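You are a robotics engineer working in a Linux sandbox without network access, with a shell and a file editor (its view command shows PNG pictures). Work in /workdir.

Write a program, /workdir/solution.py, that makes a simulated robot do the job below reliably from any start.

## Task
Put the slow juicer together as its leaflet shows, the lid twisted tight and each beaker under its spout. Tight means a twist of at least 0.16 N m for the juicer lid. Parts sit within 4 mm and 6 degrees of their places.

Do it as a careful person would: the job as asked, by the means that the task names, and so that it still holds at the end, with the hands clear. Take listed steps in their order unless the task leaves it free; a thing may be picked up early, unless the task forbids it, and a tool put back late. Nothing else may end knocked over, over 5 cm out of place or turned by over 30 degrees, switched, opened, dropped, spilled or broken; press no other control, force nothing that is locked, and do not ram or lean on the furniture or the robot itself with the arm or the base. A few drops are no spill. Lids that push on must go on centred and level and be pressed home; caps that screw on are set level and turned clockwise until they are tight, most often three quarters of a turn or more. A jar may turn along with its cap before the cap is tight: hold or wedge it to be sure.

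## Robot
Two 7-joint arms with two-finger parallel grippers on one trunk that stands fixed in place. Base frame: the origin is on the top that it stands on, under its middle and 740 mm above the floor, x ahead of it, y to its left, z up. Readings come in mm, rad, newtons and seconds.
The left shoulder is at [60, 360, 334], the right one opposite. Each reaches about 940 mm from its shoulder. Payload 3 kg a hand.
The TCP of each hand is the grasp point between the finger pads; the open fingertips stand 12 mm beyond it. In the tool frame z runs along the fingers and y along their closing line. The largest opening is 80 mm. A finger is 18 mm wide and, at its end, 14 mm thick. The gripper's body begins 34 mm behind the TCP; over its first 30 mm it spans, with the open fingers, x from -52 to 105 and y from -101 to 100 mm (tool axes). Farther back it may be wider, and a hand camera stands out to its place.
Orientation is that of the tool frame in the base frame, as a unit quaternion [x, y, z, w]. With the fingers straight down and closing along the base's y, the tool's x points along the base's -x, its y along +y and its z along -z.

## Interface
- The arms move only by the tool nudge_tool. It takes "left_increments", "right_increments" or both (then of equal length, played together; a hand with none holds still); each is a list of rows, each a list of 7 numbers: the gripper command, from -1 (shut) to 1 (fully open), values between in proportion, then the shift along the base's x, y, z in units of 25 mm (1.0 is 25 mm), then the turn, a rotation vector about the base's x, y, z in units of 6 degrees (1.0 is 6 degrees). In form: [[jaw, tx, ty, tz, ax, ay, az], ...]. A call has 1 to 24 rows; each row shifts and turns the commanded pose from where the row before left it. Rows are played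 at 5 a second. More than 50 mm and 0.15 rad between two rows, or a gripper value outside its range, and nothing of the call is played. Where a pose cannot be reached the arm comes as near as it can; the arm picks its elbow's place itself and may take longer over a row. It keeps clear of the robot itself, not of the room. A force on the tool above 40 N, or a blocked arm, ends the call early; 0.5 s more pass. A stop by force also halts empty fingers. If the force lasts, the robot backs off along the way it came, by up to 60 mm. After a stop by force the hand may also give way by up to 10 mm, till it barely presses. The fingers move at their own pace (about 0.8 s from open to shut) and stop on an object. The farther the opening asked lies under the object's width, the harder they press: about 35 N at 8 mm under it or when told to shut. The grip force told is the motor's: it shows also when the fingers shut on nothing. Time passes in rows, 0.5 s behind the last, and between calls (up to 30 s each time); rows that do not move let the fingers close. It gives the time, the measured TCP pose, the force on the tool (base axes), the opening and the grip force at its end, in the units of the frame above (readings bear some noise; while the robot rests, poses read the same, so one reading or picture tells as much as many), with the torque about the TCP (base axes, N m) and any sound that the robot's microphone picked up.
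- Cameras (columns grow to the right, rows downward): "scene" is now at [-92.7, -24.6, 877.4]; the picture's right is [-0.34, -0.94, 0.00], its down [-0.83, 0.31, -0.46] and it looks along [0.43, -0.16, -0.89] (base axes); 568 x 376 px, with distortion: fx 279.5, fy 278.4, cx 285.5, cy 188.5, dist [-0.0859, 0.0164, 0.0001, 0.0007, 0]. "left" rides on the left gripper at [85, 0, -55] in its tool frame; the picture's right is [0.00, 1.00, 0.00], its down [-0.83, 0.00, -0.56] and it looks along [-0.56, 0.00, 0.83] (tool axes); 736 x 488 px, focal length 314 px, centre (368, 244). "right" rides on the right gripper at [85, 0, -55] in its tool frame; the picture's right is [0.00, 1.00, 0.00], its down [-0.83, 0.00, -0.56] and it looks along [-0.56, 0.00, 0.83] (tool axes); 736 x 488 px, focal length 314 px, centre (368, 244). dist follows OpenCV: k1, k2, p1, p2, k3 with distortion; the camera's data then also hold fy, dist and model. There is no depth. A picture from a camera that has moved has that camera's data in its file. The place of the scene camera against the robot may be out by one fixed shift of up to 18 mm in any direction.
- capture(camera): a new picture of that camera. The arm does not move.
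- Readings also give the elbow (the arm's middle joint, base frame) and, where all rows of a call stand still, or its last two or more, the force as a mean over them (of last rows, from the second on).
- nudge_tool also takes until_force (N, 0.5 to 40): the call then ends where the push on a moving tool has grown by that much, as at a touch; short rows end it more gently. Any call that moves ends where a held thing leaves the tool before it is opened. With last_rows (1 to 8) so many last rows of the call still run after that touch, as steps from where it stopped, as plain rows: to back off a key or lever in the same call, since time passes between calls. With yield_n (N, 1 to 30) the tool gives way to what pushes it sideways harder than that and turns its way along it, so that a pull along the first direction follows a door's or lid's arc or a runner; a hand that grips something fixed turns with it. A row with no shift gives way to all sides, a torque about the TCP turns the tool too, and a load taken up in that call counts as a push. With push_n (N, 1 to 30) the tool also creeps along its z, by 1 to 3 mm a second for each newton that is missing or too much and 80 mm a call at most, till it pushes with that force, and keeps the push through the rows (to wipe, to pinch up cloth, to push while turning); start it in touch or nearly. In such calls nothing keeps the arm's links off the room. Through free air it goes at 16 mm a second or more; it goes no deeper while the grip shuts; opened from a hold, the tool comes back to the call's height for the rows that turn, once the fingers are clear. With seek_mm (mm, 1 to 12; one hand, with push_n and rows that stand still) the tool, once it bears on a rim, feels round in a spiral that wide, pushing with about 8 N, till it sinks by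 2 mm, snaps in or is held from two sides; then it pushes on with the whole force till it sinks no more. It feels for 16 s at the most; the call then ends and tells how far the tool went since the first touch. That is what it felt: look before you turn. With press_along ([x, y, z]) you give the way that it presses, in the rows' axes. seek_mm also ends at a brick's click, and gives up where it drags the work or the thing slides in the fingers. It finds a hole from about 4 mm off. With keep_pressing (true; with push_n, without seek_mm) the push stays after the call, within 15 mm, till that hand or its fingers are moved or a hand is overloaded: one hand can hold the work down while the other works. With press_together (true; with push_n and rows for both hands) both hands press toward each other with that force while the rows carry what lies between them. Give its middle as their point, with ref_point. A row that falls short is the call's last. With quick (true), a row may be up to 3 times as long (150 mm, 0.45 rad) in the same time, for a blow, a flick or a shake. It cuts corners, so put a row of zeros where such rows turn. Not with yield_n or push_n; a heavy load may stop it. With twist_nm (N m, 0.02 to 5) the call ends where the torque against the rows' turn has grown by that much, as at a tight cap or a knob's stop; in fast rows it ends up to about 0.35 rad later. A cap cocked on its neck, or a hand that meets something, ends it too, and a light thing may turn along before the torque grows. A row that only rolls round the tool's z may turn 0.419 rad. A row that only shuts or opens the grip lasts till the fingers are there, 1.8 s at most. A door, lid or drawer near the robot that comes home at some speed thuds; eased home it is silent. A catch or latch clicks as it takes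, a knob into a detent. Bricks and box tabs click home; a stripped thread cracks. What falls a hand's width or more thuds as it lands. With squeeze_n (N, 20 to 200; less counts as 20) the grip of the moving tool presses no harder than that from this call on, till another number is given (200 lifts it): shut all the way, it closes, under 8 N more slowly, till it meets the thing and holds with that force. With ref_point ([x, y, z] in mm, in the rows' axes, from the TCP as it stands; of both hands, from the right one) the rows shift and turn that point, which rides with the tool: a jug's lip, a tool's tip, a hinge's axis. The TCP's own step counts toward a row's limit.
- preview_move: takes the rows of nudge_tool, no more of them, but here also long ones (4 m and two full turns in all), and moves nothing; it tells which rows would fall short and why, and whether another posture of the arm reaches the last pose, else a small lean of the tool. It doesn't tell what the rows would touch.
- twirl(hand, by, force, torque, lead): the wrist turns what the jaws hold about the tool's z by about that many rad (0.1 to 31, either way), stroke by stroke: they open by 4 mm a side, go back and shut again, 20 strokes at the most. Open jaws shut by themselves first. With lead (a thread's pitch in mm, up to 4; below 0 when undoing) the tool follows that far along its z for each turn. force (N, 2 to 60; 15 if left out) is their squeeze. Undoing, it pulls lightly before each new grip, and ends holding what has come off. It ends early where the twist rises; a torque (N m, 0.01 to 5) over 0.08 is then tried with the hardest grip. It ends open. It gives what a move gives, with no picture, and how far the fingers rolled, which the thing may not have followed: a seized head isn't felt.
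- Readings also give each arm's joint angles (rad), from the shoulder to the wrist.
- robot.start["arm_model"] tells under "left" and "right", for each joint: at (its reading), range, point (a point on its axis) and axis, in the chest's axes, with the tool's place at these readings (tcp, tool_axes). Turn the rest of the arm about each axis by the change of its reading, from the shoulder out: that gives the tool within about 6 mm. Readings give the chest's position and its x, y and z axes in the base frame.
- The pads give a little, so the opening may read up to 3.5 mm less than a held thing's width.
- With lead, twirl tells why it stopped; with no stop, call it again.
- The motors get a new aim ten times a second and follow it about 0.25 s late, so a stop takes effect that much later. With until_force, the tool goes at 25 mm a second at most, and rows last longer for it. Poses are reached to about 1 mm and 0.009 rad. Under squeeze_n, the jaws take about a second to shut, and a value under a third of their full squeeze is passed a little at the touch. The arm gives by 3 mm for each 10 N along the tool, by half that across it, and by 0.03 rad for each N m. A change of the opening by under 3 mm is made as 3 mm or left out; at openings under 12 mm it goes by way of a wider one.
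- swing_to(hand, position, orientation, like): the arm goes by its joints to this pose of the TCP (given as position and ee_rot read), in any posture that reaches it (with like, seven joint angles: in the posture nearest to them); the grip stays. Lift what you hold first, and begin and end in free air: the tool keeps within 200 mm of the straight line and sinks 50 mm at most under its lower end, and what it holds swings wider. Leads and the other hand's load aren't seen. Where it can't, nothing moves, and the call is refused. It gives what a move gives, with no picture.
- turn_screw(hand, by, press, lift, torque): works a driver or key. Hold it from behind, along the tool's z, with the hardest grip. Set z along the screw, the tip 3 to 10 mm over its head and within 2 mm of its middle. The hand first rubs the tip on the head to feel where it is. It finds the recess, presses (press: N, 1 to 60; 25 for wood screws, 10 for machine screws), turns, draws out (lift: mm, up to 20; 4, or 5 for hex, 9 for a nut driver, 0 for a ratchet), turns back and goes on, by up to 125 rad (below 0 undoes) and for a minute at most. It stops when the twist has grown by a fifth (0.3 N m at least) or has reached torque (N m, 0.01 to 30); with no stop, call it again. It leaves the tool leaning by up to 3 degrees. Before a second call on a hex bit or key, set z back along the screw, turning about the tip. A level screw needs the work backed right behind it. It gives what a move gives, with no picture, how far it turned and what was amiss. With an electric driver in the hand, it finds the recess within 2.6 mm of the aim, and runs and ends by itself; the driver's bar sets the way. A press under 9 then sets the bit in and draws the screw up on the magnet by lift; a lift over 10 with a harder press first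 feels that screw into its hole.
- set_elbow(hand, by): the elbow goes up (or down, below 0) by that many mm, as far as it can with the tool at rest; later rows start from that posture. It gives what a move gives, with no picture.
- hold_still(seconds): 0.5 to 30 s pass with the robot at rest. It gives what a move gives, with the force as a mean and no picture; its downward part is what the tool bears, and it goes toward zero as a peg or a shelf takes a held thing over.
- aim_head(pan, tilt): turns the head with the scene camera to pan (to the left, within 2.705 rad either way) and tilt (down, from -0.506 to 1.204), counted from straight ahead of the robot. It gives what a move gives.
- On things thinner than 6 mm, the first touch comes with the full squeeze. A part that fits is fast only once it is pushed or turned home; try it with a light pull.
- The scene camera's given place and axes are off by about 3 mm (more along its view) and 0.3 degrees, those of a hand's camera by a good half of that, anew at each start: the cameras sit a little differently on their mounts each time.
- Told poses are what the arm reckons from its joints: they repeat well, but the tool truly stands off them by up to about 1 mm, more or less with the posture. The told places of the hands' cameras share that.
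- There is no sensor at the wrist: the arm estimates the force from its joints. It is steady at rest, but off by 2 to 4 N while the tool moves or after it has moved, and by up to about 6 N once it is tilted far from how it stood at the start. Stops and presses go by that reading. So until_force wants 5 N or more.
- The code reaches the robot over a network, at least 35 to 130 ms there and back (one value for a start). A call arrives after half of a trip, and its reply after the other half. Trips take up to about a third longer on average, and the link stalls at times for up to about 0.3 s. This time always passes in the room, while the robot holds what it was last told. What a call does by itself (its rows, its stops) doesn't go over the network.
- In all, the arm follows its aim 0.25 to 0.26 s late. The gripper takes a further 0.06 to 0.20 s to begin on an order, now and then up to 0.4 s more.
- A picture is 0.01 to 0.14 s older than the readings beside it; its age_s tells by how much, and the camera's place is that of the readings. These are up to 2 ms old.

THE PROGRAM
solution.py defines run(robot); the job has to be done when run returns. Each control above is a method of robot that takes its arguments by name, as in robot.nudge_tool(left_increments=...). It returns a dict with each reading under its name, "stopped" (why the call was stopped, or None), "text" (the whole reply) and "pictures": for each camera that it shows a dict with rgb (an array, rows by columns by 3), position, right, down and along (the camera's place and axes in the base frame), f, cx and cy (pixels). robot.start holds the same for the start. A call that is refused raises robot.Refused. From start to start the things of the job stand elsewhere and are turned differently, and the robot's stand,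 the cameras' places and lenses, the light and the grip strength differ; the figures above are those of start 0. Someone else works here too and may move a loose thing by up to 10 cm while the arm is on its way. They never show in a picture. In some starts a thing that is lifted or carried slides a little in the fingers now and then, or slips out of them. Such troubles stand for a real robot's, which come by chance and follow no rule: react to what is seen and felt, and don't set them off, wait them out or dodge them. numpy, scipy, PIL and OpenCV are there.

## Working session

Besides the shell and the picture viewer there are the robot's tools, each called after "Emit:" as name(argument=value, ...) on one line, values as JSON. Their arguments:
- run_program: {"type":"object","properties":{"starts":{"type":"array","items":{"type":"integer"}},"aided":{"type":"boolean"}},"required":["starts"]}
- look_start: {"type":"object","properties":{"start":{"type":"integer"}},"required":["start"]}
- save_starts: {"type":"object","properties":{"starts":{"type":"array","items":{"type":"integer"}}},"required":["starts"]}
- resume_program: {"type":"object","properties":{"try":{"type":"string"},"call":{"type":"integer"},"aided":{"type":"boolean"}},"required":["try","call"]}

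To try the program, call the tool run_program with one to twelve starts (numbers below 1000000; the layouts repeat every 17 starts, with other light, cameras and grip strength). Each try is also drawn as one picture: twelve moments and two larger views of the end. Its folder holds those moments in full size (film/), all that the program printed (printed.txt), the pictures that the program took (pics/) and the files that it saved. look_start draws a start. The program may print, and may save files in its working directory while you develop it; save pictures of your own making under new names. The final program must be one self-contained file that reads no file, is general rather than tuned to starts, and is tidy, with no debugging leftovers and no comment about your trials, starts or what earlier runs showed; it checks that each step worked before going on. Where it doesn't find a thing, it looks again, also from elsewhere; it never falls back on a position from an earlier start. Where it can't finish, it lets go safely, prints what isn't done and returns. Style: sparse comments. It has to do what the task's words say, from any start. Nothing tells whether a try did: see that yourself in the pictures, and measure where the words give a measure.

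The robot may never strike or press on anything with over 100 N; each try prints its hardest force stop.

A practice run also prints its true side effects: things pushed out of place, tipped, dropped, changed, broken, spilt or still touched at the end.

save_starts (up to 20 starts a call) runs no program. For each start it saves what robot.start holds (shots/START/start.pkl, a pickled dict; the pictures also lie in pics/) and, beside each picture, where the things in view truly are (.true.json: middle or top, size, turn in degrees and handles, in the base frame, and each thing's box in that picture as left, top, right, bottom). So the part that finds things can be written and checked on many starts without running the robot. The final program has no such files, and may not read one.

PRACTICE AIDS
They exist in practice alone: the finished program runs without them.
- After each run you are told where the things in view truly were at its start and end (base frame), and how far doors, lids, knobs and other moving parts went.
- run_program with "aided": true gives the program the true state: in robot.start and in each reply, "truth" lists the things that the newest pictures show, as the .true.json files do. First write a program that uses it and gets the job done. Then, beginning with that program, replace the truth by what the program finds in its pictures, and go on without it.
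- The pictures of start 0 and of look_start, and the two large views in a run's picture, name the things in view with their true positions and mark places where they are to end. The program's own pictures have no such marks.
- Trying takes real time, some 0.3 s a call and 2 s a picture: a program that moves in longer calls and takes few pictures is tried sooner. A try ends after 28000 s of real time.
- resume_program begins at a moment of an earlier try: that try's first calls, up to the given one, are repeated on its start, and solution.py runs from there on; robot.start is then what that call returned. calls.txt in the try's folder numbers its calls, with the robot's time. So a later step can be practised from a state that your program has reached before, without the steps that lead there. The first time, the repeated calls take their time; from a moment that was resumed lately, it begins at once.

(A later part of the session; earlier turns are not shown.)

```bash
cd /workdir && ls && wc -l src/*.py && cat b.sh mk.sh dev/brief.sh && cat src/a_head.py src/dbg.py src/b_parts.py
```

```text
b.sh
dev
mk.sh
pics
runs
shots
solution.py
src
start0
tab.py
  101 src/a_head.py
  153 src/b_parts.py
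  202 src/c_kin.py
  173 src/d_rig.py
   37 src/dbg.py
  179 src/e_plan.py
  308 src/f_see.py
   63 src/g_find.py
  213 src/h_scene.py
  309 src/i_job.py
   93 src/x_lib.py
   98 src/x_mech.py
   20 src/x_probe.py
   23 src/x_survey.py
   24 src/x_t.py
 1996 total
#!/bin/bash
cd /workdir; ./mk.sh a_head dbg b_parts c_kin d_rig e_plan f_see g_find h_scene i_job "$@" && python -m pyflakes solution.py 2>/dev/null; OMP_NUM_THREADS=1 python -c "
exec(open('/workdir/solution.py').read()); P=juicer_parts(); print([(p.name,p.host) for p in P.values() if p.host!='base'] and 'built')"
#!/bin/bash
cd /workdir; cat $(for n in "$@"; do echo src/$n.py; done) > solution.py; python -c "import ast;ast.parse(open('/workdir/solution.py').read())"
#!/bin/bash
for r in "$@"; do echo "== $r"; grep -v "^ " runs/$r/debug.txt | grep -v "^closed\|^twist" | cut -c1-170 | sed "s/('truly', array//"; done
"""Assembles the slow juicer in the order of its leaflet. Lengths are in mm, angles in rad."""
from dataclasses import dataclass, field, replace

import cv2
import numpy as np
from scipy import ndimage, optimize
from scipy.spatial.transform import Rotation

DEG = np.pi / 180
UP = np.array([0.0, 0.0, 1.0])
HANDS = ("left", "right")


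class Trouble(Exception):
    """A step did not work out."""


class Lost(Trouble):
    """A part has to be looked for anew."""


class Failure(Exception):
    """The job cannot go on."""


def other_hand(hand):
    return HANDS[1 - HANDS.index(hand)]


def rot(axis, angle):
    angle = np.asarray(angle, float)
    i, j = (axis + 1) % 3, (axis + 2) % 3
    m = np.zeros(angle.shape + (3, 3))
    m[..., axis, axis] = 1
    m[..., i, i] = m[..., j, j] = np.cos(angle)
    m[..., j, i] = np.sin(angle)
    m[..., i, j] = -np.sin(angle)
    return m


def turn_of(vector):
    return Rotation.from_rotvec(vector).as_matrix()


def vector_of(turn):
    return Rotation.from_matrix(turn).as_rotvec()


def wrap(angle, period=2 * np.pi):
    return (angle + period / 2) % period - period / 2


def norm(v):
    return np.linalg.norm(v, axis=-1)


def at_height(xy, z):
    return np.array([xy[0], xy[1], z], float)


def tool_frame(yaw, tilt=0.0):
    """Fingers down, the camera looking toward yaw; a positive tilt raises the camera."""
    return rot(2, yaw) @ np.diag([-1.0, 1.0, -1.0]) @ rot(1, tilt)


@dataclass
class Pose:
    position: np.ndarray
    axes: np.ndarray = field(default_factory=lambda: np.eye(3))

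    @property
    def yaw(self):
        return np.arctan2(self.axes[1, 0] - self.axes[0, 1], self.axes[0, 0] + self.axes[1, 1])

    @property
    def lean(self):
        return np.arccos(min(self.axes[2, 2], 1.0))

    @property
    def inverse(self):
        return Pose(-self.position @ self.axes, self.axes.T)

    def __matmul__(self, other):
        return Pose(self.point(other.position), self.axes @ other.axes)

    def point(self, local):
        return self.position + np.asarray(local, float) @ self.axes.T

    def local(self, point):
        return (point - self.position) @ self.axes

    def raised(self, by):
        return Pose(self.position + by * UP, self.axes)


def upright(position, yaw=0.0):
    return Pose(np.array(position, float), rot(2, yaw))


def apart(a, b):
    return norm(a.position - b.position)


import pickle
np.set_printoptions(precision=1, suppress=True, linewidth=200)
NAMES={'juice beaker':'juice','pulp beaker':'pulp','foam strainer':'strainer','juicing bowl':'bowl','shaft seal':'seal','wiper cage':'cage','sieve cone':'sieve','auger':'auger','juicer lid':'lid','hopper':'hopper','pusher':'pusher','juicer base':'base','juicer leaflet':'leaflet'}
TRUE = {}
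PICS = []


def debug(*a):
    with open("debug.txt", "a") as f:
        print(*[round(float(v), 2) if isinstance(v, float) else v for v in a], file=f)


def note_picture(reply, rig, hand):
    PICS.append(1)
    for t in reply.get('truth') or []:
        if t['name'] in NAMES:
            P = upright([*t['centre'][:2], t['centre'][2] - t['size'][2] / 2], t['yaw'] * DEG); P.tilt = t['tilt']
            if 'bowl' in t['name']: P.position = P.point([0, -7.7, 0])
            TRUE[NAMES[t['name']]] = P
    with open('looks.pkl', 'ab') as f:
        pickle.dump({'hand': hand, 'state': {k: v for k, v in rig.state.items() if k.startswith(HANDS)}, 'time': rig.state['time'], 'truth': reply.get('truth')}, f)


def note(tag, part, pose, *more):
    T = TRUE.get(part.name); e = []
    if T and pose:
        e = ['err', pose.position - T.position] + (['yaw', wrap(pose.yaw - T.yaw, part.period) / DEG] if part.period else []) + (['tilt', T.tilt] if T.tilt else [])
    elif pose: e = [pose.position]
    debug(' ', len(PICS), tag, part.name, *e, *(['lean', pose.lean / DEG] if pose and pose.lean > .005 else []), *more)


def truly(part):
    if part.name in TRUE and 'base' in TRUE:
        P = TRUE['base'].inverse @ TRUE[part.name]
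        return 'truly', P.position - part.seat, round(float(P.yaw / DEG), 1)


# ---------------------------------------------------------------- the parts
# A part's frame lies at its foot, on its axis. In the base's frame the juice beaker is at +x, the fork at +y.

@dataclass(eq=False)
class Body:
    """A solid of revolution, given by the corners (radius, height) of its section."""
    section: tuple
    opaque: bool = True
    origin: tuple = (0, 0, 0)
    axes: np.ndarray = field(default_factory=lambda: np.eye(3))

    @property
    def centred(self):
        return norm(self.origin[:2]) < 5 and self.axes[2, 2] > 0.9


@dataclass
class Grip:
    kind: str                   # "across" the part or its wall, "inside" it, or "soft" across it
    height: float               # of the TCP
    width: float                # the opening that holds it
    spare: float                # change of the opening for going round it
    tilts: tuple = (0,)         # leans of the hand, in degrees
    radius: float = 0.0         # of the wall, for a grip on the wall
    release: float = 10.0       # change of the opening for letting go

    def opening(self, releasing=False):
        spare = min(self.release, self.spare) if releasing else self.spare
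        return float(np.clip(self.width + (-spare if self.kind == "inside" else spare), 0, 80))


@dataclass(eq=False)
class Part:
    name: str
    bodies: tuple
    posts: tuple                # upright cylinders (x, y, radius, top) that cover it
    patch: tuple                # a ring (colour, radius, height) that shows from above
    seat: tuple = (0, 0, 0)     # its place in the base's frame
    grips: tuple = ()           # the first is for seating it; the others only fetch it from a tight spot
    lines: tuple = ()           # straight edges
    host: str = "base"          # the part that centres it
    marks: tuple = ()           # (colour, point, point): strips that tell its turn
    period: float = 0.0         # turn after which it looks the same; 0 for a round part
    pose: Pose = None           # where it stands, if that is known

    @property
    def radius(self):
        return max(np.hypot(x, y) + r for x, y, r, _ in self.posts)

    @property
    def height(self):
        return max(top for *_, top in self.posts)

    def standing_posts(self):
        return [(*self.pose.point((x, y, 0))[:2], r, self.pose.position[2] + top) for x, y, r, top in self.posts]


def hoop(inner, outer, low, high):
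    return Body(((inner, low), (outer, low), (outer, high), (inner, high), (inner, low)))


def mirrored(line):
    return tuple(np.array(line, float) * (x, y, 1) for x in (1, -1) for y in (1, -1))


def juicer_parts():
    """The base, then the parts in the order of the leaflet."""
    some, wide = (0, 15, -15), (0, 15, -15, 30, -30, 45)
    return {part.name: part for part in (
        Part("base",
             (Body(((65.8, 7), (66, 69.5), (59.6, 99.8), (14.6, 99.5), (14.2, 114), (0, 114))),),
             ((0, 0, 67, 100), (0, 0, 16, 134), (0, 69, 13, 123), (95, 0, 52, 10), (-95, 0, 52, 10)),
             ("red", 40, 100),
             lines=mirrored(((25, 77.1, 7), (112, 56.6, 7))) + mirrored(((141.5, 0, 7), (141.5, 22, 7))),
             marks=tuple(("black", *line) for x in (1, -1)
                         for line in (((8 * x, 70, 104), (8 * x, 70, 119)), ((95 * x, 0, 7), (135 * x, 0, 7)))),
             period=2 * np.pi),
        Part("juice",
             (Body(((27.2, 1), (29.8, 76.3), (26.8, 76.3), (24.3, 4.4)), False),),
             ((0, 0, 30, 76),), ("glass", 14, 4), (102, 0, 7),
             (Grip("across", 62, 58.5, 21, wide), Grip("across", 72, 3, 20, wide, 28.2))),
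        Part("pulp",
             (Body(((0, 1), (27.1, 1.5), (29.7, 80.3), (26.7, 80.3), (24.6, 4), (0, 4))),),
             ((0, 0, 30, 80),), ("black", 18, 80.3), (-102, 0, 7),
             (Grip("across", 66, 58.5, 21, wide), Grip("across", 76, 3, 20, wide, 28.2))),
        Part("strainer",
             (Body(((20, 1), (23, 16), (29.7, 16.6), (29.7, 24), (22.1, 24), (22.5, 16))),),
             ((0, 0, 30, 24),), ("orange", 26, 24), (102, 0, 67),
             (Grip("across", 28, 58.8, 21, some), Grip("across", 26, 7.6, 14, wide, 26)), host="juice"),
        Part("bowl",
             (Body(((16.4, 1), (57.6, 0.6), (57.6, 50), (54.7, 50.2), (55, 4), (16.5, 4)), False),
              Body(((10, 58), (10, 96)), True, (0, 0, 13), rot(1, -np.pi / 2)),
              Body(((7, 58), (7, 96)), True, (0, 0, 13), rot(1, np.pi / 2))),
             ((0, 0, 59, 50), (0, 67, 9, 28), (81, 0, 20, 26), (-81, 0, 20, 26)),
             ("grey", 35, 4), (0, 0, 100), (Grip("across", 41, 3.2, 24, some, 56.2), Grip("across", 44, 3.2, 24, wide, 56.2)),
             marks=(("black", (-72, 0, 13), (-96, 0, 13)), ("orange", (0, 66, 13), (0, 73, 13))), period=2 * np.pi),
        Part("seal",
             (hoop(16.8, 24.7, 0.4, 9),),
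             ((0, 0, 25, 9),), ("orange", 21, 9), (0, 0, 104),
             (Grip("soft", 13.5, 49.4, 19, release=6), Grip("across", 14, 7, 10, wide, 20.7))),
        Part("cage",
             (hoop(48.4, 52.1, 46.6, 58), hoop(48.6, 52, 0.2, 8)),
             ((0, 0, 53, 58),), ("grey", 50.2, 58), (0, 0, 104),
             (Grip("inside", 58, 70.5, 22, some), Grip("across", 58, 3.7, 22, wide, 50.2)),
             lines=mirrored(((5, 50, 10), (5, 50, 45))) + mirrored(((50, 5, 10), (50, 5, 45))),
             marks=(("orange", (0, 50, 12), (0, 50, 42)), ("orange", (0, -50, 12), (0, -50, 42))), period=np.pi, host="bowl"),
        Part("sieve",
             (Body(((26.5, 0.5), (31.7, 0.5), (31.3, 10.5), (43, 60), (45.1, 60.5), (45.2, 69.8), (41, 70), (40.9, 60.2),
                    (27.5, 10.3), (26.5, 0.5))),),
             ((0, 0, 46, 70),), ("black", 43, 70), (0, 0, 104),
             (Grip("inside", 69, 53.5, 22, some), Grip("across", 71, 4.2, 22, wide, 43.1)), host="seal"),
        Part("auger",
             (Body(((0, 40), (20.9, 40), (20.9, 52.1), (11.8, 60.1), (11.9, 74.1), (0, 74))),),
             ((0, 0, 28, 60), (0, 0, 13, 74)), ("brown", 7, 74), (0, 0, 114),
             (Grip("across", 73, 23.4, 28), Grip("across", 73, 23.4, 28, wide))),
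        Part("lid",
             (Body(((0, 0), (61.4, 0.5), (61.7, 13.9), (56, 14), (58.7, 52.4), (19, 52.4), (19, 50.7))),
              Body(((21.9, 53), (21.9, 91.7), (18.9, 92.2), (18.9, 53)), False)),
             ((0, 0, 62, 53), (0, 0, 22, 92)), ("grey", 42, 52.4), (0, 0, 140),
             (Grip("across", 77, 42.6, 28), Grip("across", 77, 42.6, 28, wide)), host="bowl"),
        Part("hopper",
             (Body(((22.9, 0.4), (26, 0.4), (26, 16), (41.7, 36), (38.7, 36.4), (25.3, 19.1), (19, 18.5), (19.4, 16.5),
                    (22.9, 16), (22.9, 0.4))),),
             ((0, 0, 42, 36),), ("black", 39, 35), (0, 0, 216),
             (Grip("inside", 22, 8.8, 9, some), Grip("inside", 22, 8.8, 9, (30, -30))), host="lid"),
        Part("pusher",
             (Body(((0, 0), (17.1, 1.6), (17.2, 46), (22.9, 46.3), (22.9, 49.4), (11.7, 51.9), (11.7, 69), (15.6, 70),
                    (15.6, 80.9), (0, 82))),),
             ((0, 0, 23, 52), (0, 0, 16, 82)), ("red", 8, 82), (0, 0, 190), (Grip("across", 78, 29.2, 28, wide),), host="lid"))}


def squashed(part, direction, share):
    """A soft part as it looks between the fingers."""
    axes = np.eye(3) - (1 - share) * np.outer(direction, direction)
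    return replace(part, bodies=tuple(replace(body, axes=axes) for body in part.bodies))


def joined(base, fitted):
    """The base and what is fitted to it (poses in its frame) as one part."""
    bodies, patch = [], base.patch
    for part, pose in fitted.items():
        for body in part.bodies:
            origin = pose.point(body.origin)
            if body.axes[2, 2] > 0.9:
                bodies.append(Body(tuple((r, h + origin[2]) for r, h in body.section), body.opaque, origin * (1, 1, 0)))
            else:
                bodies.append(Body(body.section, body.opaque, origin, pose.axes @ body.axes))
        colour, radius, height = part.patch
        if not any(part.seat[:2]) and radius > 30:
            patch = colour, radius, height + part.seat[2]
    return replace(base, bodies=tuple(bodies), patch=patch, posts=base.posts + ((0, 0, 1, patch[2]),))
```

```bash
cd /workdir && cat src/i_job.py
```

```text
# ---------------------------------------------------------------- the job

TOUCH = 6.0
SQUEEZE = 25.0
# How far above its seat a part may stay while it is held: the lid till it is turned, the hopper on the fingertips.
PROUD = {"lid": 6.5, "hopper": 9.0}
AUGER_WINDOW = 9.5 * DEG
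TIGHT = 0.3


class Job:
    def __init__(self, robot):
        self.parts = juicer_parts()
        self.base = self.parts["base"]
        self.rig = Rig(robot, list(self.parts.values()))
        self.scene = Scene(self.rig, self.parts)

    def seat_of(self, part):
        """Where a part belongs, centred on its host."""
        host = self.parts[part.host]
        off = (self.scene.fitted[host].position - host.seat) * (1, 1, 0)
        return self.base.pose @ upright(part.seat + off)

    def held_pose(self, part):
        hand, grasp = self.scene.carried[part]
        return self.rig.pose(hand) @ grasp.tool.inverse

    def close(self, hand, grip):
        """Takes hold. Returns whether the opening fits the part."""
        if grip.kind == "soft":
            self.rig.set_jaws(hand, grip.width - 8)
            debug("closed", grip.kind, grip.width, self.rig.read(hand, "opening"), self.rig.read(hand, "grasp_force"))
            return self.rig.read(hand, "grasp_force") > 0.5
        opening = self.rig.set_jaws(hand, 0, SQUEEZE) if grip.kind == "across" else self.rig.set_jaws(hand, grip.width + 9)
        debug("closed", grip.kind, grip.width, opening)
        return abs(opening - grip.width) < min(4.0, grip.width * 0.6)

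    def take(self, part, plan):
        rig, scene, way, grasp = self.rig, self.scene, plan.take, plan.grasp
        hand, planned = way.hand, part.pose
        rig.park(other_hand(hand))
        rig.set_jaws(hand, grasp.grip.opening())
        if not rig.enter(way):
            raise Trouble("the arm found no way to it")

        def check():
            view = scene.look(hand)
            if agreement([view], part, part.pose, others=scene.around(part))[1] > 0.25 and not scene.spot(part, view):
                raise Lost("it is not where it was seen")
            if apart(part.pose, planned) > 10 or abs(wrap(part.pose.yaw - planned.yaw)) > 12 * DEG:
                raise Trouble("it has been moved")
            return view

        def rise():
            rig.glide(hand, way.tool.raised(UPRIGHT_STRETCH), step=10)
            rig.glide(hand, Pose(way.tool.position + way.offset, way.tool.axes), step=25)

        try:
            neighbours = [(other, other.pose) for other in scene.around(part)]
            scene.review(check(), [part])
            if any(apart(self.parts[other.name].pose, pose) > 10 for other, pose in neighbours):
                raise Trouble("something near it has been moved")
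            for height in (UPRIGHT_STRETCH, 0):
                way.tool = part.pose @ grasp.tool
                for _ in range(2):
                    stopped = rig.glide(hand, way.tool.raised(height), step=8, until_force=TOUCH)
                    if not stopped:
                        break
                    debug("stopped on the way down", rig.pose(hand).position - way.tool.position, stopped[:80])
                    check()
                if apart(rig.pose(hand), way.tool.raised(height)) > 3:
                    rig.failed.append(way)
                    raise Trouble("the hand was stopped on its way down")
                check()
            if apart(part.pose @ grasp.tool, rig.pose(hand)) > 1.5:
                way.tool = part.pose @ grasp.tool
                rig.glide(hand, way.tool, step=2, until_force=TOUCH)
            if not self.close(hand, grasp.grip):
                rig.set_jaws(hand, grasp.grip.opening())
                rig.failed.append(way)
                raise Trouble("the fingers did not get hold of it")
        except Trouble:
            if rig.pose(hand).position[2] < way.tool.position[2] + UPRIGHT_STRETCH + 5:
                rise()
            raise
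        scene.carried[part] = hand, Grasp(grasp.grip, part.pose.inverse @ rig.pose(hand))
        part.pose = None
        rise()
        self.check_hold(part)

    def check_hold(self, part):
        """Looks at a carried part, and returns the view."""
        hand, _ = self.scene.carried[part]
        view = self.scene.look(hand)
        if not self.scene.see_hold(part, view):
            self.drop_from_mind(part)
            raise Lost("it slipped out of the fingers")
        return view

    def drop_from_mind(self, part):
        part.pose = upright(at_height(self.held_pose(part).position, 0))
        hand, _ = self.scene.carried.pop(part)
        self.rig.load[hand] = NOTHING

    def bring(self, part, pose, **options):
        hand, grasp = self.scene.carried[part]
        return self.rig.glide(hand, pose @ grasp.tool, **options)

    def centre(self, part, pose):
        """Takes out what is left of the tool's level error."""
        hand, _ = self.scene.carried[part]
        for _ in range(2):
            error = (pose.position - self.held_pose(part).position) * (1, 1, 0)
            if 0.25 < norm(error) < 4:
                self.rig.glide(hand, Pose(self.rig.aim[hand].position + error, self.rig.aim[hand].axes), until_force=TOUCH)

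    def lower(self, part, pose):
        """Lowers a part till it bears. Returns how far it then stands above the pose."""
        hand, _ = self.scene.carried[part]
        stopped = self.rig.lift(hand, pose.position[2] - 3 - self.held_pose(part).position[2], step=4, until_force=TOUCH)
        debug("lowered", part.name, self.held_pose(part).position - pose.position, self.rig.read(hand, "force"), bool(stopped))
        return self.held_pose(part).position[2] - pose.position[2]

    def let_go(self, part, height):
        """Opens the fingers and raises them, so that the tool stands this far above where it was."""
        pose = self.held_pose(part)
        hand, grasp = self.scene.carried.pop(part)
        self.rig.lift(hand, 0.7)
        self.rig.set_jaws(hand, grasp.grip.opening(releasing=True))
        self.rig.load[hand] = NOTHING
        part.pose = upright(pose.position, pose.yaw * bool(part.period))
        self.rig.lift(hand, height, step=15)

    def set_aside(self, part, spots):
        """Puts a carried part down on the first of the spots that it can be brought to."""
        rig, scene = self.rig, self.scene
        for spot in spots:
            hand, grasp = scene.carried[part]
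            for pose, way in ways_to_table(rig, part, hand, grasp, spot)[:2]:
                if rig.enter(way):
                    scene.review(self.check_hold(part), [])
                    if post_gap(spot.position[None], np.array([part.radius]), rig.posts(rig.parts)) < 8:
                        break
                    self.bring(part, pose.raised(20), step=8, until_force=TOUCH)
                    if self.lower(part, pose) < 5:
                        self.let_go(part, CARRY_HEIGHT)
                        part.pose = upright(at_height(part.pose.position, 0), part.pose.yaw)
                        return
                    self.bring(part, pose.raised(CARRY_HEIGHT), step=20)
                    break
        raise Trouble("there is no place to put it down")

    def hover(self, part):
        """Brings a carried part centred over its seat. Returns its pose in the seat, and the height of the way's top."""
        rig, scene = self.rig, self.scene
        hand, grasp = scene.carried[part]
        for _ in range(4):
            seat = self.seat_of(part)
            ways = ways_to_seat(rig, part, hand, scene.carried[part][1], seat, list(scene.fitted))[:3]
            pose, way = next((pair for pair in ways if rig.enter(pair[1])), (None, None))
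            if not way:
                raise Trouble("the arm found no way to its seat")
            turn, top = seat.inverse @ pose, way.offset[2]
            tops = [post[3] for post in rig.posts(scene.fitted) if norm(post[:2] - seat.position[:2]) < post[2] + part.posts[0][2]]
            for height in (top, min(max(tops) - seat.position[2] + 14, top)):
                if height < top - 1 and self.bring(part, pose.raised(height), step=8, until_force=TOUCH):
                    debug("stopped over the seat", self.held_pose(part).position - pose.position)
                seen = scene.spot(self.base, self.check_hold(part))
                pose = self.seat_of(part) @ turn
                if not seen or apart(pose, seat) > 10 or abs(wrap(self.base.pose.yaw - seat.yaw)) > 10 * DEG:
                    break
            else:
                self.bring(part, pose.raised(height), step=4, until_force=TOUCH)
                self.centre(part, pose)
                return pose, top
            rig.lift(hand, seat.position[2] + top - self.held_pose(part).position[2], step=20)
            if not seen:
                scene.find(self.base, self.base.pose.position, [hand])
        raise Trouble("the base does not stay where it is seen")

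    def insert(self, part, pose):
        """Lowers a part into its seat, feeling round the aim if it bears too early. Returns whether it is down."""
        hand, grasp = self.scene.carried[part]
        offsets = [1.5 * rot(2, angle * DEG)[0] for angle in (0, 180, 90, 270)] if grasp.grip.kind != "soft" else []
        for offset in offsets:
            if self.lower(part, pose) < PROUD.get(part.name, 2.5):
                return True
            self.rig.lift(hand, 4)
            aim = Pose(at_height(pose.position + offset, self.held_pose(part).position[2]), pose.axes)
            self.bring(part, aim, until_force=TOUCH)
            self.centre(part, aim)
        return self.lower(part, pose) < PROUD.get(part.name, 2.5)

    def mesh_auger(self, part, pose):
        """Tries turns till the auger drops over the shaft, then centres it in its play. Returns whether it is down."""
        hand, _ = self.scene.carried[part]

        def drops(angle):
            turned = pose @ upright((0, 0, 0), -angle)
            self.rig.lift(hand, pose.position[2] + 18 - self.held_pose(part).position[2], step=8)
            self.bring(part, turned.raised(18))
            self.centre(part, turned)
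            return self.lower(part, turned) < 7

        self.bring(part, pose.raised(18), step=8, until_force=TOUCH)
        angles = np.array([10, 25, 40, 55, 70]) * DEG
        results = [drops(angles[0])]
        for angle in angles[1:]:
            results.append(drops(angle))
            if results[-1] != results[0]:
                break
        else:
            return results[0]
        low, high = angle - 15 * DEG, angle
        for _ in range(2):
            middle = (low + high) / 2
            low, high = (middle, high) if drops(middle) == results[0] else (low, middle)
        return drops((low + high) / 2 + (-AUGER_WINDOW if results[0] else AUGER_WINDOW))

    def tighten(self, part):
        """Turns the lid clockwise under a light push till its twist rises. Returns whether it is down and tight."""
        rig = self.rig
        hand, grasp = self.scene.carried[part]
        start, turned, firm, free = rig.pose(hand).position[2], 0.0, 0, []
        while firm < 2 and turned < 4 * np.pi:
            step = (8 if firm or start - rig.pose(hand).position[2] > 3 else 20) * DEG
            posts = rig.posts(other for other in rig.parts if other not in self.scene.fitted)
            if roll_room(rig, hand, rig.joints(hand)[None], posts)[0] < step:
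                back = min(turned, 2.0)
                rig.lift(hand, 1)
                rig.set_jaws(hand, grasp.grip.opening(releasing=True))
                rig.glide(hand, Pose(rig.aim[hand].position, rot(2, back) @ rig.aim[hand].axes), turn_step=0.3)
                rig.lift(hand, -1)
                if not self.close(hand, grasp.grip):
                    return False
            tool = rig.aim[hand]
            rig.glide(hand, Pose(tool.position, rot(2, -step) @ tool.axes), turn_step=0.07, push_n=5, press_along=[0, 0, -1])
            turned += step
            twist = rig.read(hand, "torque")[2]
            debug("twist", turned / DEG, twist, start - rig.pose(hand).position[2], rig.read(hand, "force"), rig.pose(hand).position)
            firm = firm + 1 if len(free) > 1 and twist - np.median(free) > TIGHT else 0
            free += [] if firm else [twist]
        return firm == 2 and start - rig.pose(hand).position[2] > 2

    def seat(self, part):
        rig, scene = self.rig, self.scene
        hand, _ = scene.carried[part]
        for attempt in range(4):
            pose, top = self.hover(part)
            if self.mesh_auger(part, pose) if part.name == "auger" else self.insert(part, pose):
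                break
            rig.lift(hand, pose.position[2] + top - self.held_pose(part).position[2], step=10)
        else:
            raise Trouble("it does not go into its seat")
        tight = part.name != "lid" or self.tighten(part)
        self.let_go(part, min(top, 70))
        view = scene.look(hand)
        scene.spot(self.base, view)
        seen = scene.see_on_juicer(part, self.seat_of(part), view)
        rig.lift(hand, max(top - 70, 0))
        if not seen:
            raise Lost("it is not seen in its seat")
        part.pose, place = levelled(part, seen), self.base.pose.inverse @ seen
        turn = wrap(place.yaw, part.period) if part.period else 0
        debug("PLACE", part.name, place.position - part.seat, place.lean / DEG, turn / DEG, tight, truly(part))
        if norm(place.position - part.seat) > 3.5 or max(place.lean, abs(turn)) > 5 * DEG or not tight:
            raise Trouble("it does not sit right")
        scene.fitted[part] = place

    def install(self, part):
        rig, scene = self.rig, self.scene
        for _ in range(8):
            try:
                if part in scene.carried:
                    self.set_aside(part, [Pose(spot) for spot in open_spots(rig, part, np.array([380.0, 0.0]))[:8]])
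                plan = plan_move(rig, part, self.seat_of(part), list(scene.fitted))
                if not plan:
                    raise Lost("no grip on it is clear")
                debug("PLAN", part.name, plan.take.hand, part.grips.index(plan.grasp.grip), np.arcsin(plan.grasp.tool.axes[2, 0]) / DEG, plan.take.cost, plan.take.offset, plan.spot and plan.spot.position, rig.state["time"])
                self.take(part, plan)
                if plan.spot:
                    self.set_aside(part, [plan.spot])
                else:
                    self.seat(part)
                    return
            except Trouble as trouble:
                print(f"{part.name}: {trouble}; trying again")
                debug("TROUBLE", part.name, trouble)
                if isinstance(trouble, Lost):
                    scene.find(part, part.pose.position)
        raise Failure(f"the {part.name} could not be put in its place")

    def run(self):
        try:
            self.scene.survey()
            for part in list(self.parts.values())[1:]:
                self.install(part)
        except (Trouble, Failure) as trouble:
            print(f"stopped: {trouble}")
        for hand in HANDS:
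            self.rig.park(hand)
        missing = [part.name for part in self.parts.values() if part not in self.scene.fitted]
        print("not done: " + ", ".join(missing) if missing else "the juicer is assembled")


def run(robot):
    Job(robot).run()
```

```bash
cd /workdir && cat src/h_scene.py src/e_plan.py
```

```text
# ---------------------------------------------------------------- keeping track of the things

# Places of the right hand's camera, with the hand's turn and lean in degrees; mirrored for the left.
SURVEY = (((390, -330, 500), 0, 32), ((470, -330, 450), 80, 22), ((440, -330, 430), 165, 15), ((290, -30, 470), 50, 28))
SURE = 0.38
LOOSE = (3, 3, 3, 0.04, 0.04, 0.2)
NEARLY_LEVEL = (3, 3, 1.5, 0.003, 0.003, 0.2)


def viewpoint(point, yaw, tilt, distance):
    """The tool pose whose camera has the point a little above the picture's middle, clear of the fingers."""
    axes = tool_frame(yaw, tilt)
    return Pose(point - axes @ CAMERA.point(distance * np.array([0, -0.24, 0.97])), axes)


def halfway(a, b):
    return upright((a.position + b.position) / 2, a.yaw + wrap(b.yaw - a.yaw) / 2)


def levelled(part, pose):
    middle = part.height / 2 * UP
    return upright(pose.point(middle) - middle, pose.yaw * bool(part.period))


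class Scene:
    """Where the parts are, as the hands' cameras show."""

    def __init__(self, rig, parts):
        self.rig, self.parts, self.base = rig, parts, parts["base"]
        self.lenses = {hand: Lens() for hand in HANDS}
        self.fitted = {self.base: upright((0, 0, 0))}
        self.carried = {}

    def look(self, hand):
        rig, other = self.rig, other_hand(hand)
        reply = rig.robot.capture(camera=hand)
        note_picture(reply, rig, hand)
        own = arm_spheres(hand, rig.joints(hand))[:np.sum(LINKS[:, 0] < 5)]
        spheres = np.vstack([MAST, own, arm_spheres(other, rig.joints(other))])
        return View(reply["pictures"][hand], self.lenses[hand], rig.read(hand, "opening"), spheres)

    def looks_round(self, point, distance, hands=HANDS):
        """Views of a point from one side after another."""
        for hand in sorted(hands, key=lambda hand: abs(norm((point - SHOULDER * MIRROR[hand])[:2]) - 450)):
            for yaw in np.array([0, 100, 200, 280, 50, 150]) * DEG * MIRROR[hand][1]:
                for tilt in (10 * DEG, -10 * DEG, 30 * DEG):
                    tool = viewpoint(point, yaw, tilt, distance)
                    if len(postures(hand, tool)):
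                        self.rig.park(other_hand(hand))
                        if self.rig.reach(hand, tool):
                            yield self.look(hand)
                            break

    def loose(self):
        return [part for part in self.parts.values() if part not in self.fitted and part.pose]

    def juicer(self):
        return joined(self.base, self.fitted)

    def in_hand(self):
        return [replace(part, pose=self.rig.pose(hand) @ grasp.tool.inverse) for part, (hand, grasp) in self.carried.items()]

    def around(self, part):
        """What else stands on the table or is held."""
        standing = self.loose() + ([self.juicer()] if self.base.pose else [])
        return [other for other in standing + self.in_hand() if other.name != part.name]

    def put(self, part, pose):
        self.parts[part.name].pose = pose
        for member, place in self.fitted.items() if part.name == "base" else ():
            member.pose = pose @ place

    def bounds(self, point=None, reach=0):
        room = self.rig.room
        low, high = np.array([-45, room.side]), np.array([room.front, room.edge])
        return (low, high) if point is None else (np.maximum(low, point[:2] - reach), np.minimum(high, point[:2] + reach))

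    def survey(self):
        """Finds the room's bounds and the parts, and learns how the cameras sit."""
        rig, views = self.rig, []
        for hand in sorted(HANDS, key=lambda hand: -rig.pose(hand).position[2]):
            rig.park(hand)
        for hand in HANDS:
            own = [self.look(hand)]
            for spot, yaw, tilt in SURVEY:
                axes = tool_frame(yaw * DEG * MIRROR[hand][1], tilt * DEG)
                if rig.reach(hand, Pose(spot * MIRROR[hand] - axes @ CAMERA.position, axes)):
                    own.append(self.look(hand))
            rig.park(hand)
            learn_wood(own)
            views += own
        measure_room(views, rig.room)
        found = identify(views, self.parts.values(), *self.bounds(), [])
        for part, pose in found.items():
            part.pose = pose
        for part, pose in zip(found, fit(views, list(found), list(found.values()), others=found, lenses=list(self.lenses.values()))):
            part.pose = pose
            note("survey", part, pose)
        for part in self.parts.values():
            if not part.pose:
                self.find(part)
        for hand in HANDS:
            self.calibrate(hand)

    def calibrate(self, hand):
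        """Refines a camera's place, and the base's, with close views from several sides."""
        base, lens, views = self.base, self.lenses[hand], []
        for _, view in zip(range(4), self.looks_round(base.pose.point((0, 0, 80)), 270, [hand])):
            before = base.pose
            if self.spot(base, view):
                views = views * int(apart(before, base.pose) < 6) + [view]
        if len(views) > 2:
            lens.doubt = lens.doubt * 0.6
            pose = best_turn(views, base, base.pose, self.around(base))
            base.pose, = fit(views, [base], [pose], others=self.around(base), lenses=[lens])
            note("calibrated", base, base.pose, len(views), lens.error * (1, 1, 1, 57.3, 57.3, 57.3))

    def spot(self, part, view, reach=135):
        """Updates a standing part's pose from a view. Returns whether it shows there or within reach."""
        if part.pose.position[2] > 3:
            pose = self.see_on_juicer(part, part.pose, view)
            part.pose = levelled(part, pose) if pose else part.pose
            return pose is not None
        model = self.juicer() if part is self.base else part
        others = self.around(part)
        pose, _ = best_shift([view], model, part.pose, 7, others)
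        score = presence(view, model, pose, others)
        if part is self.base:
            kept, = fit([view], [model], [part.pose], others=others, reaches=(3, 2, 2, 1.5))
            if apart(kept, part.pose) < 3 and presence(view, model, kept, others) > max(score - 0.15, SURE):
                self.put(part, halfway(part.pose, kept))
                note("spot", part, part.pose, score, "kept")
                return True
        if score < SURE:
            standing = [other for other in others if other.pose.position[2] < 20]
            moved = identify([view], [model], *self.bounds(part.pose.position, reach), standing, others).get(model)
            if moved and presence(view, model, moved, others) > score + 0.1:
                pose, score = moved, presence(view, model, moved, others)
                debug("MOVED", part.name, part.pose.position, pose.position, score)
        if score > 0.27:
            self.put(part, fit([view], [model], [pose], others=others)[0])
        note("spot", part, part.pose, score)
        return score > 0.27

    def review(self, view, but):
        """Follows other things in plain view that have been moved."""
        for part in self.loose() + [self.base]:
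            model, others = self.juicer() if part is self.base else part, self.around(part)
            if part not in but and agreement([view], model, part.pose, others=others)[1] > 0.7:
                if presence(view, model, best_shift([view], model, part.pose, 7, others)[0], others) < 0.2:
                    self.spot(part, view)

    def find(self, part, near=None, hands=HANDS):
        """Looks for a part round a point, then over the whole table."""
        model = self.juicer() if part is self.base else part
        low, high = self.bounds()
        points = [] if near is None else [at_height(near, 30)]
        points += [np.array([x, y, 30]) for x in (110, 560, 330) for y in np.linspace(low[1] + 150, high[1] - 130, 4)]
        for point in points:
            views = []
            for _, view in zip(range(2), self.looks_round(point, 400, hands)):
                views.append(view)
                if part.pose and self.spot(part, view):
                    return
            others = self.around(part)
            pose = views and identify(views, [model], low, high, [o for o in others if o.pose.position[2] < 20], others).get(model)
            if pose:
                self.put(part, fit(views, [model], [pose], others=others)[0])
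                note("found", part, part.pose)
                return
        raise Failure(f"the {part.name} is nowhere to be seen")

    def see_hold(self, part, view):
        """Measures how a carried part sits in the fingers. Returns whether it is still there."""
        hand, grasp = self.carried[part]
        tool = self.rig.pose(hand)
        expected = tool @ grasp.tool.inverse
        model = part
        if grasp.grip.kind == "soft":
            model = squashed(part, grasp.tool.axes[:, 1], self.rig.read(hand, "opening") / grasp.grip.width)
        across, closing = tool.axes[:, 0] * (1, 1, 0), tool.axes[:, 1]
        shifts = np.array([a * across + c * closing - down * UP for a in range(-6, 7) for c in (-1, 0, 1) for down in range(-2, 16)])
        turns = [angle * DEG * closing for angle in range(-15, 16, 3)]
        pose = best_near([view], model, expected, shifts, turns, tool.position)
        pose, = fit([view], [model], [pose], LOOSE, reaches=(8, 6, 4, 3, 2, 2))
        if np.arccos(min(pose.axes[:, 2] @ expected.axes[:, 2], 1)) < 1.3 * DEG:
            middle = part.height / 2 * UP
            level = Pose(pose.point(middle) - expected.axes @ middle, expected.axes)
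            pose, = fit([view], [model], [level], NEARLY_LEVEL)
        score = agreement([view], model, pose)[0][0]
        note("hold", part, pose, score, pose.position - expected.position)
        if score > 0.22:
            self.carried[part] = hand, Grasp(grasp.grip, pose.inverse @ tool)
            self.rig.load[hand] = placed_spheres(tool.inverse @ pose, part_spheres(part))
        return score > 0.22

    def see_on_juicer(self, part, expected, view):
        """The pose of a part that lies about where expected, maybe cocked, or None."""
        others, middle = self.around(part), expected.point(part.height / 2 * UP)
        shifts = np.array([(x, y, z) for x in range(-6, 7) for y in range(-6, 7) for z in range(-4, 18, 2)], float)
        cocked = [lean * DEG * rot(2, angle * DEG)[0] for lean in (7, 14) for angle in range(0, 360, 45)]
        for turns in ([np.zeros(3)], cocked):
            pose = best_near([view], part, expected, shifts, turns, middle, others)
            pose, = fit([view], [part], [pose], LOOSE, others)
            if pose.lean < 1.5 * DEG and abs(pose.position[2] - expected.position[2]) < 2:
                pose, = fit([view], [part], [upright(at_height(pose.position, expected.position[2]), pose.yaw)], others=others)
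            score = agreement([view], part, pose, others=others)[0][0]
            note("seated", part, pose, score)
            if score > 0.33:
                return pose
        return None


# ---------------------------------------------------------------- choosing how to take and set down a part

CARRY_HEIGHT = 140.0
YAWS = np.arange(24) * 15 * DEG
# How far the hand must be able to roll clockwise over the seat, and how far it had better.
ROLLS = {"auger": (80 * DEG, 80 * DEG), "lid": (70 * DEG, 230 * DEG)}


@dataclass
class Way:
    """A way down to a tool pose from a posture at its top, which lies at offset from it; the last stretch is upright."""
    hand: str
    tool: Pose
    offset: np.ndarray
    top: np.ndarray
    cost: float


@dataclass
class Grasp:
    grip: Grip
    tool: Pose                  # in the part's frame


@dataclass
class Plan:
    """How to take a part, and where on the table to put it if not in its seat."""
    grasp: Grasp
    take: Way
    spot: Pose = None


def grasps(grip, tilt):
    """A leaning hand keeps its lower fingertip corner as high as an upright one has its tips, and near the middle."""
    for yaw in YAWS:
        axes = tool_frame(yaw, tilt)
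        corner = axes @ (-9 * np.sign(tilt), 0, 12)
        middle = axes @ (-3 * np.sign(tilt), 0, 7)
        for side in (1, -1) if grip.radius else (0,):
            position = at_height(side * grip.radius * axes[:, 1] - middle, grip.height - 12 - corner[2])
            yield Grasp(grip, Pose(position, axes))


def part_spheres(part):
    """Spheres round a part, in its frame."""
    radius = min(part.radius, 22.0)
    angles = np.arange(12) * np.pi / 6
    heights = np.linspace(radius * 0.7, max(part.height - radius * 0.7, radius * 0.7), 2)
    ring = part.radius - radius
    return np.array([(ring * np.cos(a), ring * np.sin(a), z, radius + 2) for a in angles for z in heights])


def roll_room(rig, hand, q, posts):
    """How far the last joint can roll the tool clockwise from each posture."""
    angles = np.arange(0, 250, 20) * DEG
    rolled = (q[:, None] + angles[:, None] * np.eye(7)[6] * MIRROR[hand][1]).reshape(-1, 7)
    clear = (joint_room(rolled) > 0.08) & (clearance(rig.room, hand, rolled, PARKED, NOTHING, posts) > 5)
    return angles[np.cumprod(clear.reshape(len(q), -1), 1).sum(1).clip(1) - 1]


def way_down(rig, hand, tool, rise, tips, touched, roll=None, slanted=False):
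    """The best way down to a tool pose, or None. The tips may come near the touched parts."""
    q = postures(hand, tool, 40)
    q = q[joint_room(q) > 0.06]
    if not len(q):
        return None
    near = [part for part in rig.parts if part.pose and norm((part.pose.position - tool.position)[:2]) < 450]
    posts = rig.posts(part for part in near if part not in touched), rig.posts(touched)
    cost = awkwardness(hand, q) + 3 * rig.distrust(hand, tool)
    best = np.argsort(cost)[:40]
    gap = clearance(rig.room, hand, q[best], PARKED, tips[0], *posts)
    q, cost = q[best][gap > 2], (cost[best] + np.clip(20 - gap, 0, None) / 10)[gap > 2]
    if roll and len(q):
        room = roll_room(rig, hand, q, posts[0])
        q, cost = q[room >= roll[0]], (cost + np.clip(roll[1] - room, 0, None))[room >= roll[0]]
    if not len(q):
        return None
    best = np.argsort(cost)[:12]
    lower = follow(hand, q[best], UPRIGHT_STRETCH * UP, 2)
    # Close to a shoulder there may be no way straight up.
    outward = min(((tool.position - SHOULDER * m) * (1, 1, 0) for m in MIRROR.values()), key=norm)
    slants = [(0, 0)] + ([(100, 0), (130, 0.9), (130, -0.9)] if slanted and norm(outward) < 340 else [])
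    for length, turn in slants:
        offset = rise * UP + length * rot(2, turn) @ outward / norm(outward)
        path = np.concatenate([lower, follow(hand, lower[-1], offset - UPRIGHT_STRETCH * UP, 4)])
        gaps = clearance(rig.room, hand, path.reshape(-1, 7), PARKED, tips[int(length > 0)], *posts).reshape(6, -1)
        slack, jump = joint_room(path).min(0), np.abs(np.diff(path, axis=0)).max((0, 2))
        total = (cost[best] + np.clip(25 - gaps.min(0), 0, None) / 10 + np.clip(0.2 - slack, 0, None) * 10
                 + np.clip(jump - 0.15, 0, None) * 6 + length / 200)
        total[(gaps.min(0) < 2) | (gaps[-1] < 6) | (slack < 0.04) | (jump > 0.5)] = np.inf
        if np.isfinite(total.min()):
            return Way(hand, tool, offset, path[-1, total.argmin()], total.min())
    return None


def best_first(pairs):
    return sorted((pair for pair in pairs if pair[1]), key=lambda pair: pair[1].cost)


def ways_to_take(rig, part, pose, hand, grip, tilt):
    """(grasp, way) for each clear way to take a part that stands at the pose."""
    under = [other for other in rig.parts if other.pose and pose.position[2] > 4 and apart(other.pose, pose) < 260
             and post_gap(pose.position[None], np.zeros(1), other.standing_posts()) < 60]
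    rise = max([CARRY_HEIGHT] + [post[3] + 35 for post in rig.posts(other for other in under if other is not part)])
    rise, fingers, ways = max(rise - pose.position[2], 70), finger_spheres(grip.opening()), []
    for grasp in grasps(grip, tilt):
        loaded = np.vstack([fingers, placed_spheres(grasp.tool.inverse, part_spheres(part))])
        ways.append((grasp, way_down(rig, hand, pose @ grasp.tool, rise, (fingers, loaded), [part] + under, slanted=True)))
    return best_first(ways)


def ways_to_seat(rig, part, hand, grasp, seat, stack):
    """(part's pose, way) for each clear way to bring a held part to its seat."""
    touched = [other for other in stack if not any(part.seat[:2]) or other.seat[:2] == part.seat[:2]]
    rise = max(other.pose.position[2] + other.height for other in stack) + 35 - seat.position[2]
    poses = [seat @ upright((0, 0, 0), yaw) for yaw in (np.arange(0, 6.2, part.period) if part.period else YAWS)]
    tips = [finger_spheres(grasp.grip.opening(releasing=True))]
    return best_first((pose, way_down(rig, hand, pose @ grasp.tool, rise, tips, touched, ROLLS.get(part.name)))
                      for pose in poses)


def ways_to_table(rig, part, hand, grasp, spot):
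    poses = [spot @ upright((0, 0, 0), yaw) for yaw in YAWS]
    tips = [finger_spheres(grasp.grip.opening(releasing=True))]
    return best_first((pose, way_down(rig, hand, pose @ grasp.tool, CARRY_HEIGHT, tips, [])) for pose in poses)


def direct_plan(rig, part, pose, seat, stack):
    """The best plan that brings a part from a pose to its seat in one grip, and its cost."""
    best, least = None, np.inf
    for tilt in np.array(part.grips[0].tilts) * DEG:
        for hand in HANDS:
            if least < 2.5 + 5 * abs(tilt):
                continue
            for grasp, take in ways_to_take(rig, part, pose, hand, part.grips[0], tilt)[:20 if part.period else 1]:
                for _, put in ways_to_seat(rig, part, hand, grasp, seat, stack)[:1]:
                    cost = take.cost + put.cost + 5 * abs(tilt)
                    if cost < least:
                        best, least = Plan(grasp, take), cost
    return best, least


def open_spots(rig, part, around):
    """Free places on the table, the roomy ones near a point first."""
    spots = flat_grid((180, rig.room.side + 120), (rig.room.front - 120, rig.room.edge - 80), 30, 10).reshape(-1, 1, 3)
    radius = np.array([part.radius])
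    posts = rig.posts(other for other in rig.parts if other is not part)
    room = np.minimum(post_gap(spots, radius, posts), rig.room.gap(spots, radius))
    spots, worth = spots[:, 0] * (1, 1, 0), np.minimum(room, 70) - norm(spots[:, 0, :2] - around[:2]) / 8
    chosen = []
    for i in np.argsort(-worth):
        if room[i] > 22 and all(norm(spots[i] - other) > 90 for other in chosen):
            chosen.append(spots[i])
    return chosen


def plan_move(rig, part, seat, stack):
    """A plan that seats the part, or else one that brings it to a better spot on the table."""
    best, least = direct_plan(rig, part, part.pose, seat, stack)
    if least < 8:
        return best
    takes = [(way.cost + 4 * abs(tilt) + 0.5 * i, grasp, way) for hand in HANDS for i, grip in enumerate(part.grips)
             for tilt in np.array(grip.tilts) * DEG
             for grasp, way in ways_to_take(rig, part, part.pose, hand, grip, tilt)[:1]]
    pose, part.pose = part.pose, None
    try:
        for spot in open_spots(rig, part, np.array([380.0, 0.0]))[:6] if takes else ():
            for cost, grasp, take in sorted(takes, key=lambda entry: entry[0])[:3]:
                for there, put in ways_to_table(rig, part, take.hand, grasp, Pose(spot))[:1]:
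                    if cost + put.cost + 1 < least:
                        total = cost + put.cost + direct_plan(rig, part, there, seat, stack)[1]
                        best, least = min((best, least), (Plan(grasp, take, there), total), key=lambda pair: pair[1])
            if best and best.spot:
                break
    finally:
        part.pose = pose
    return best
```

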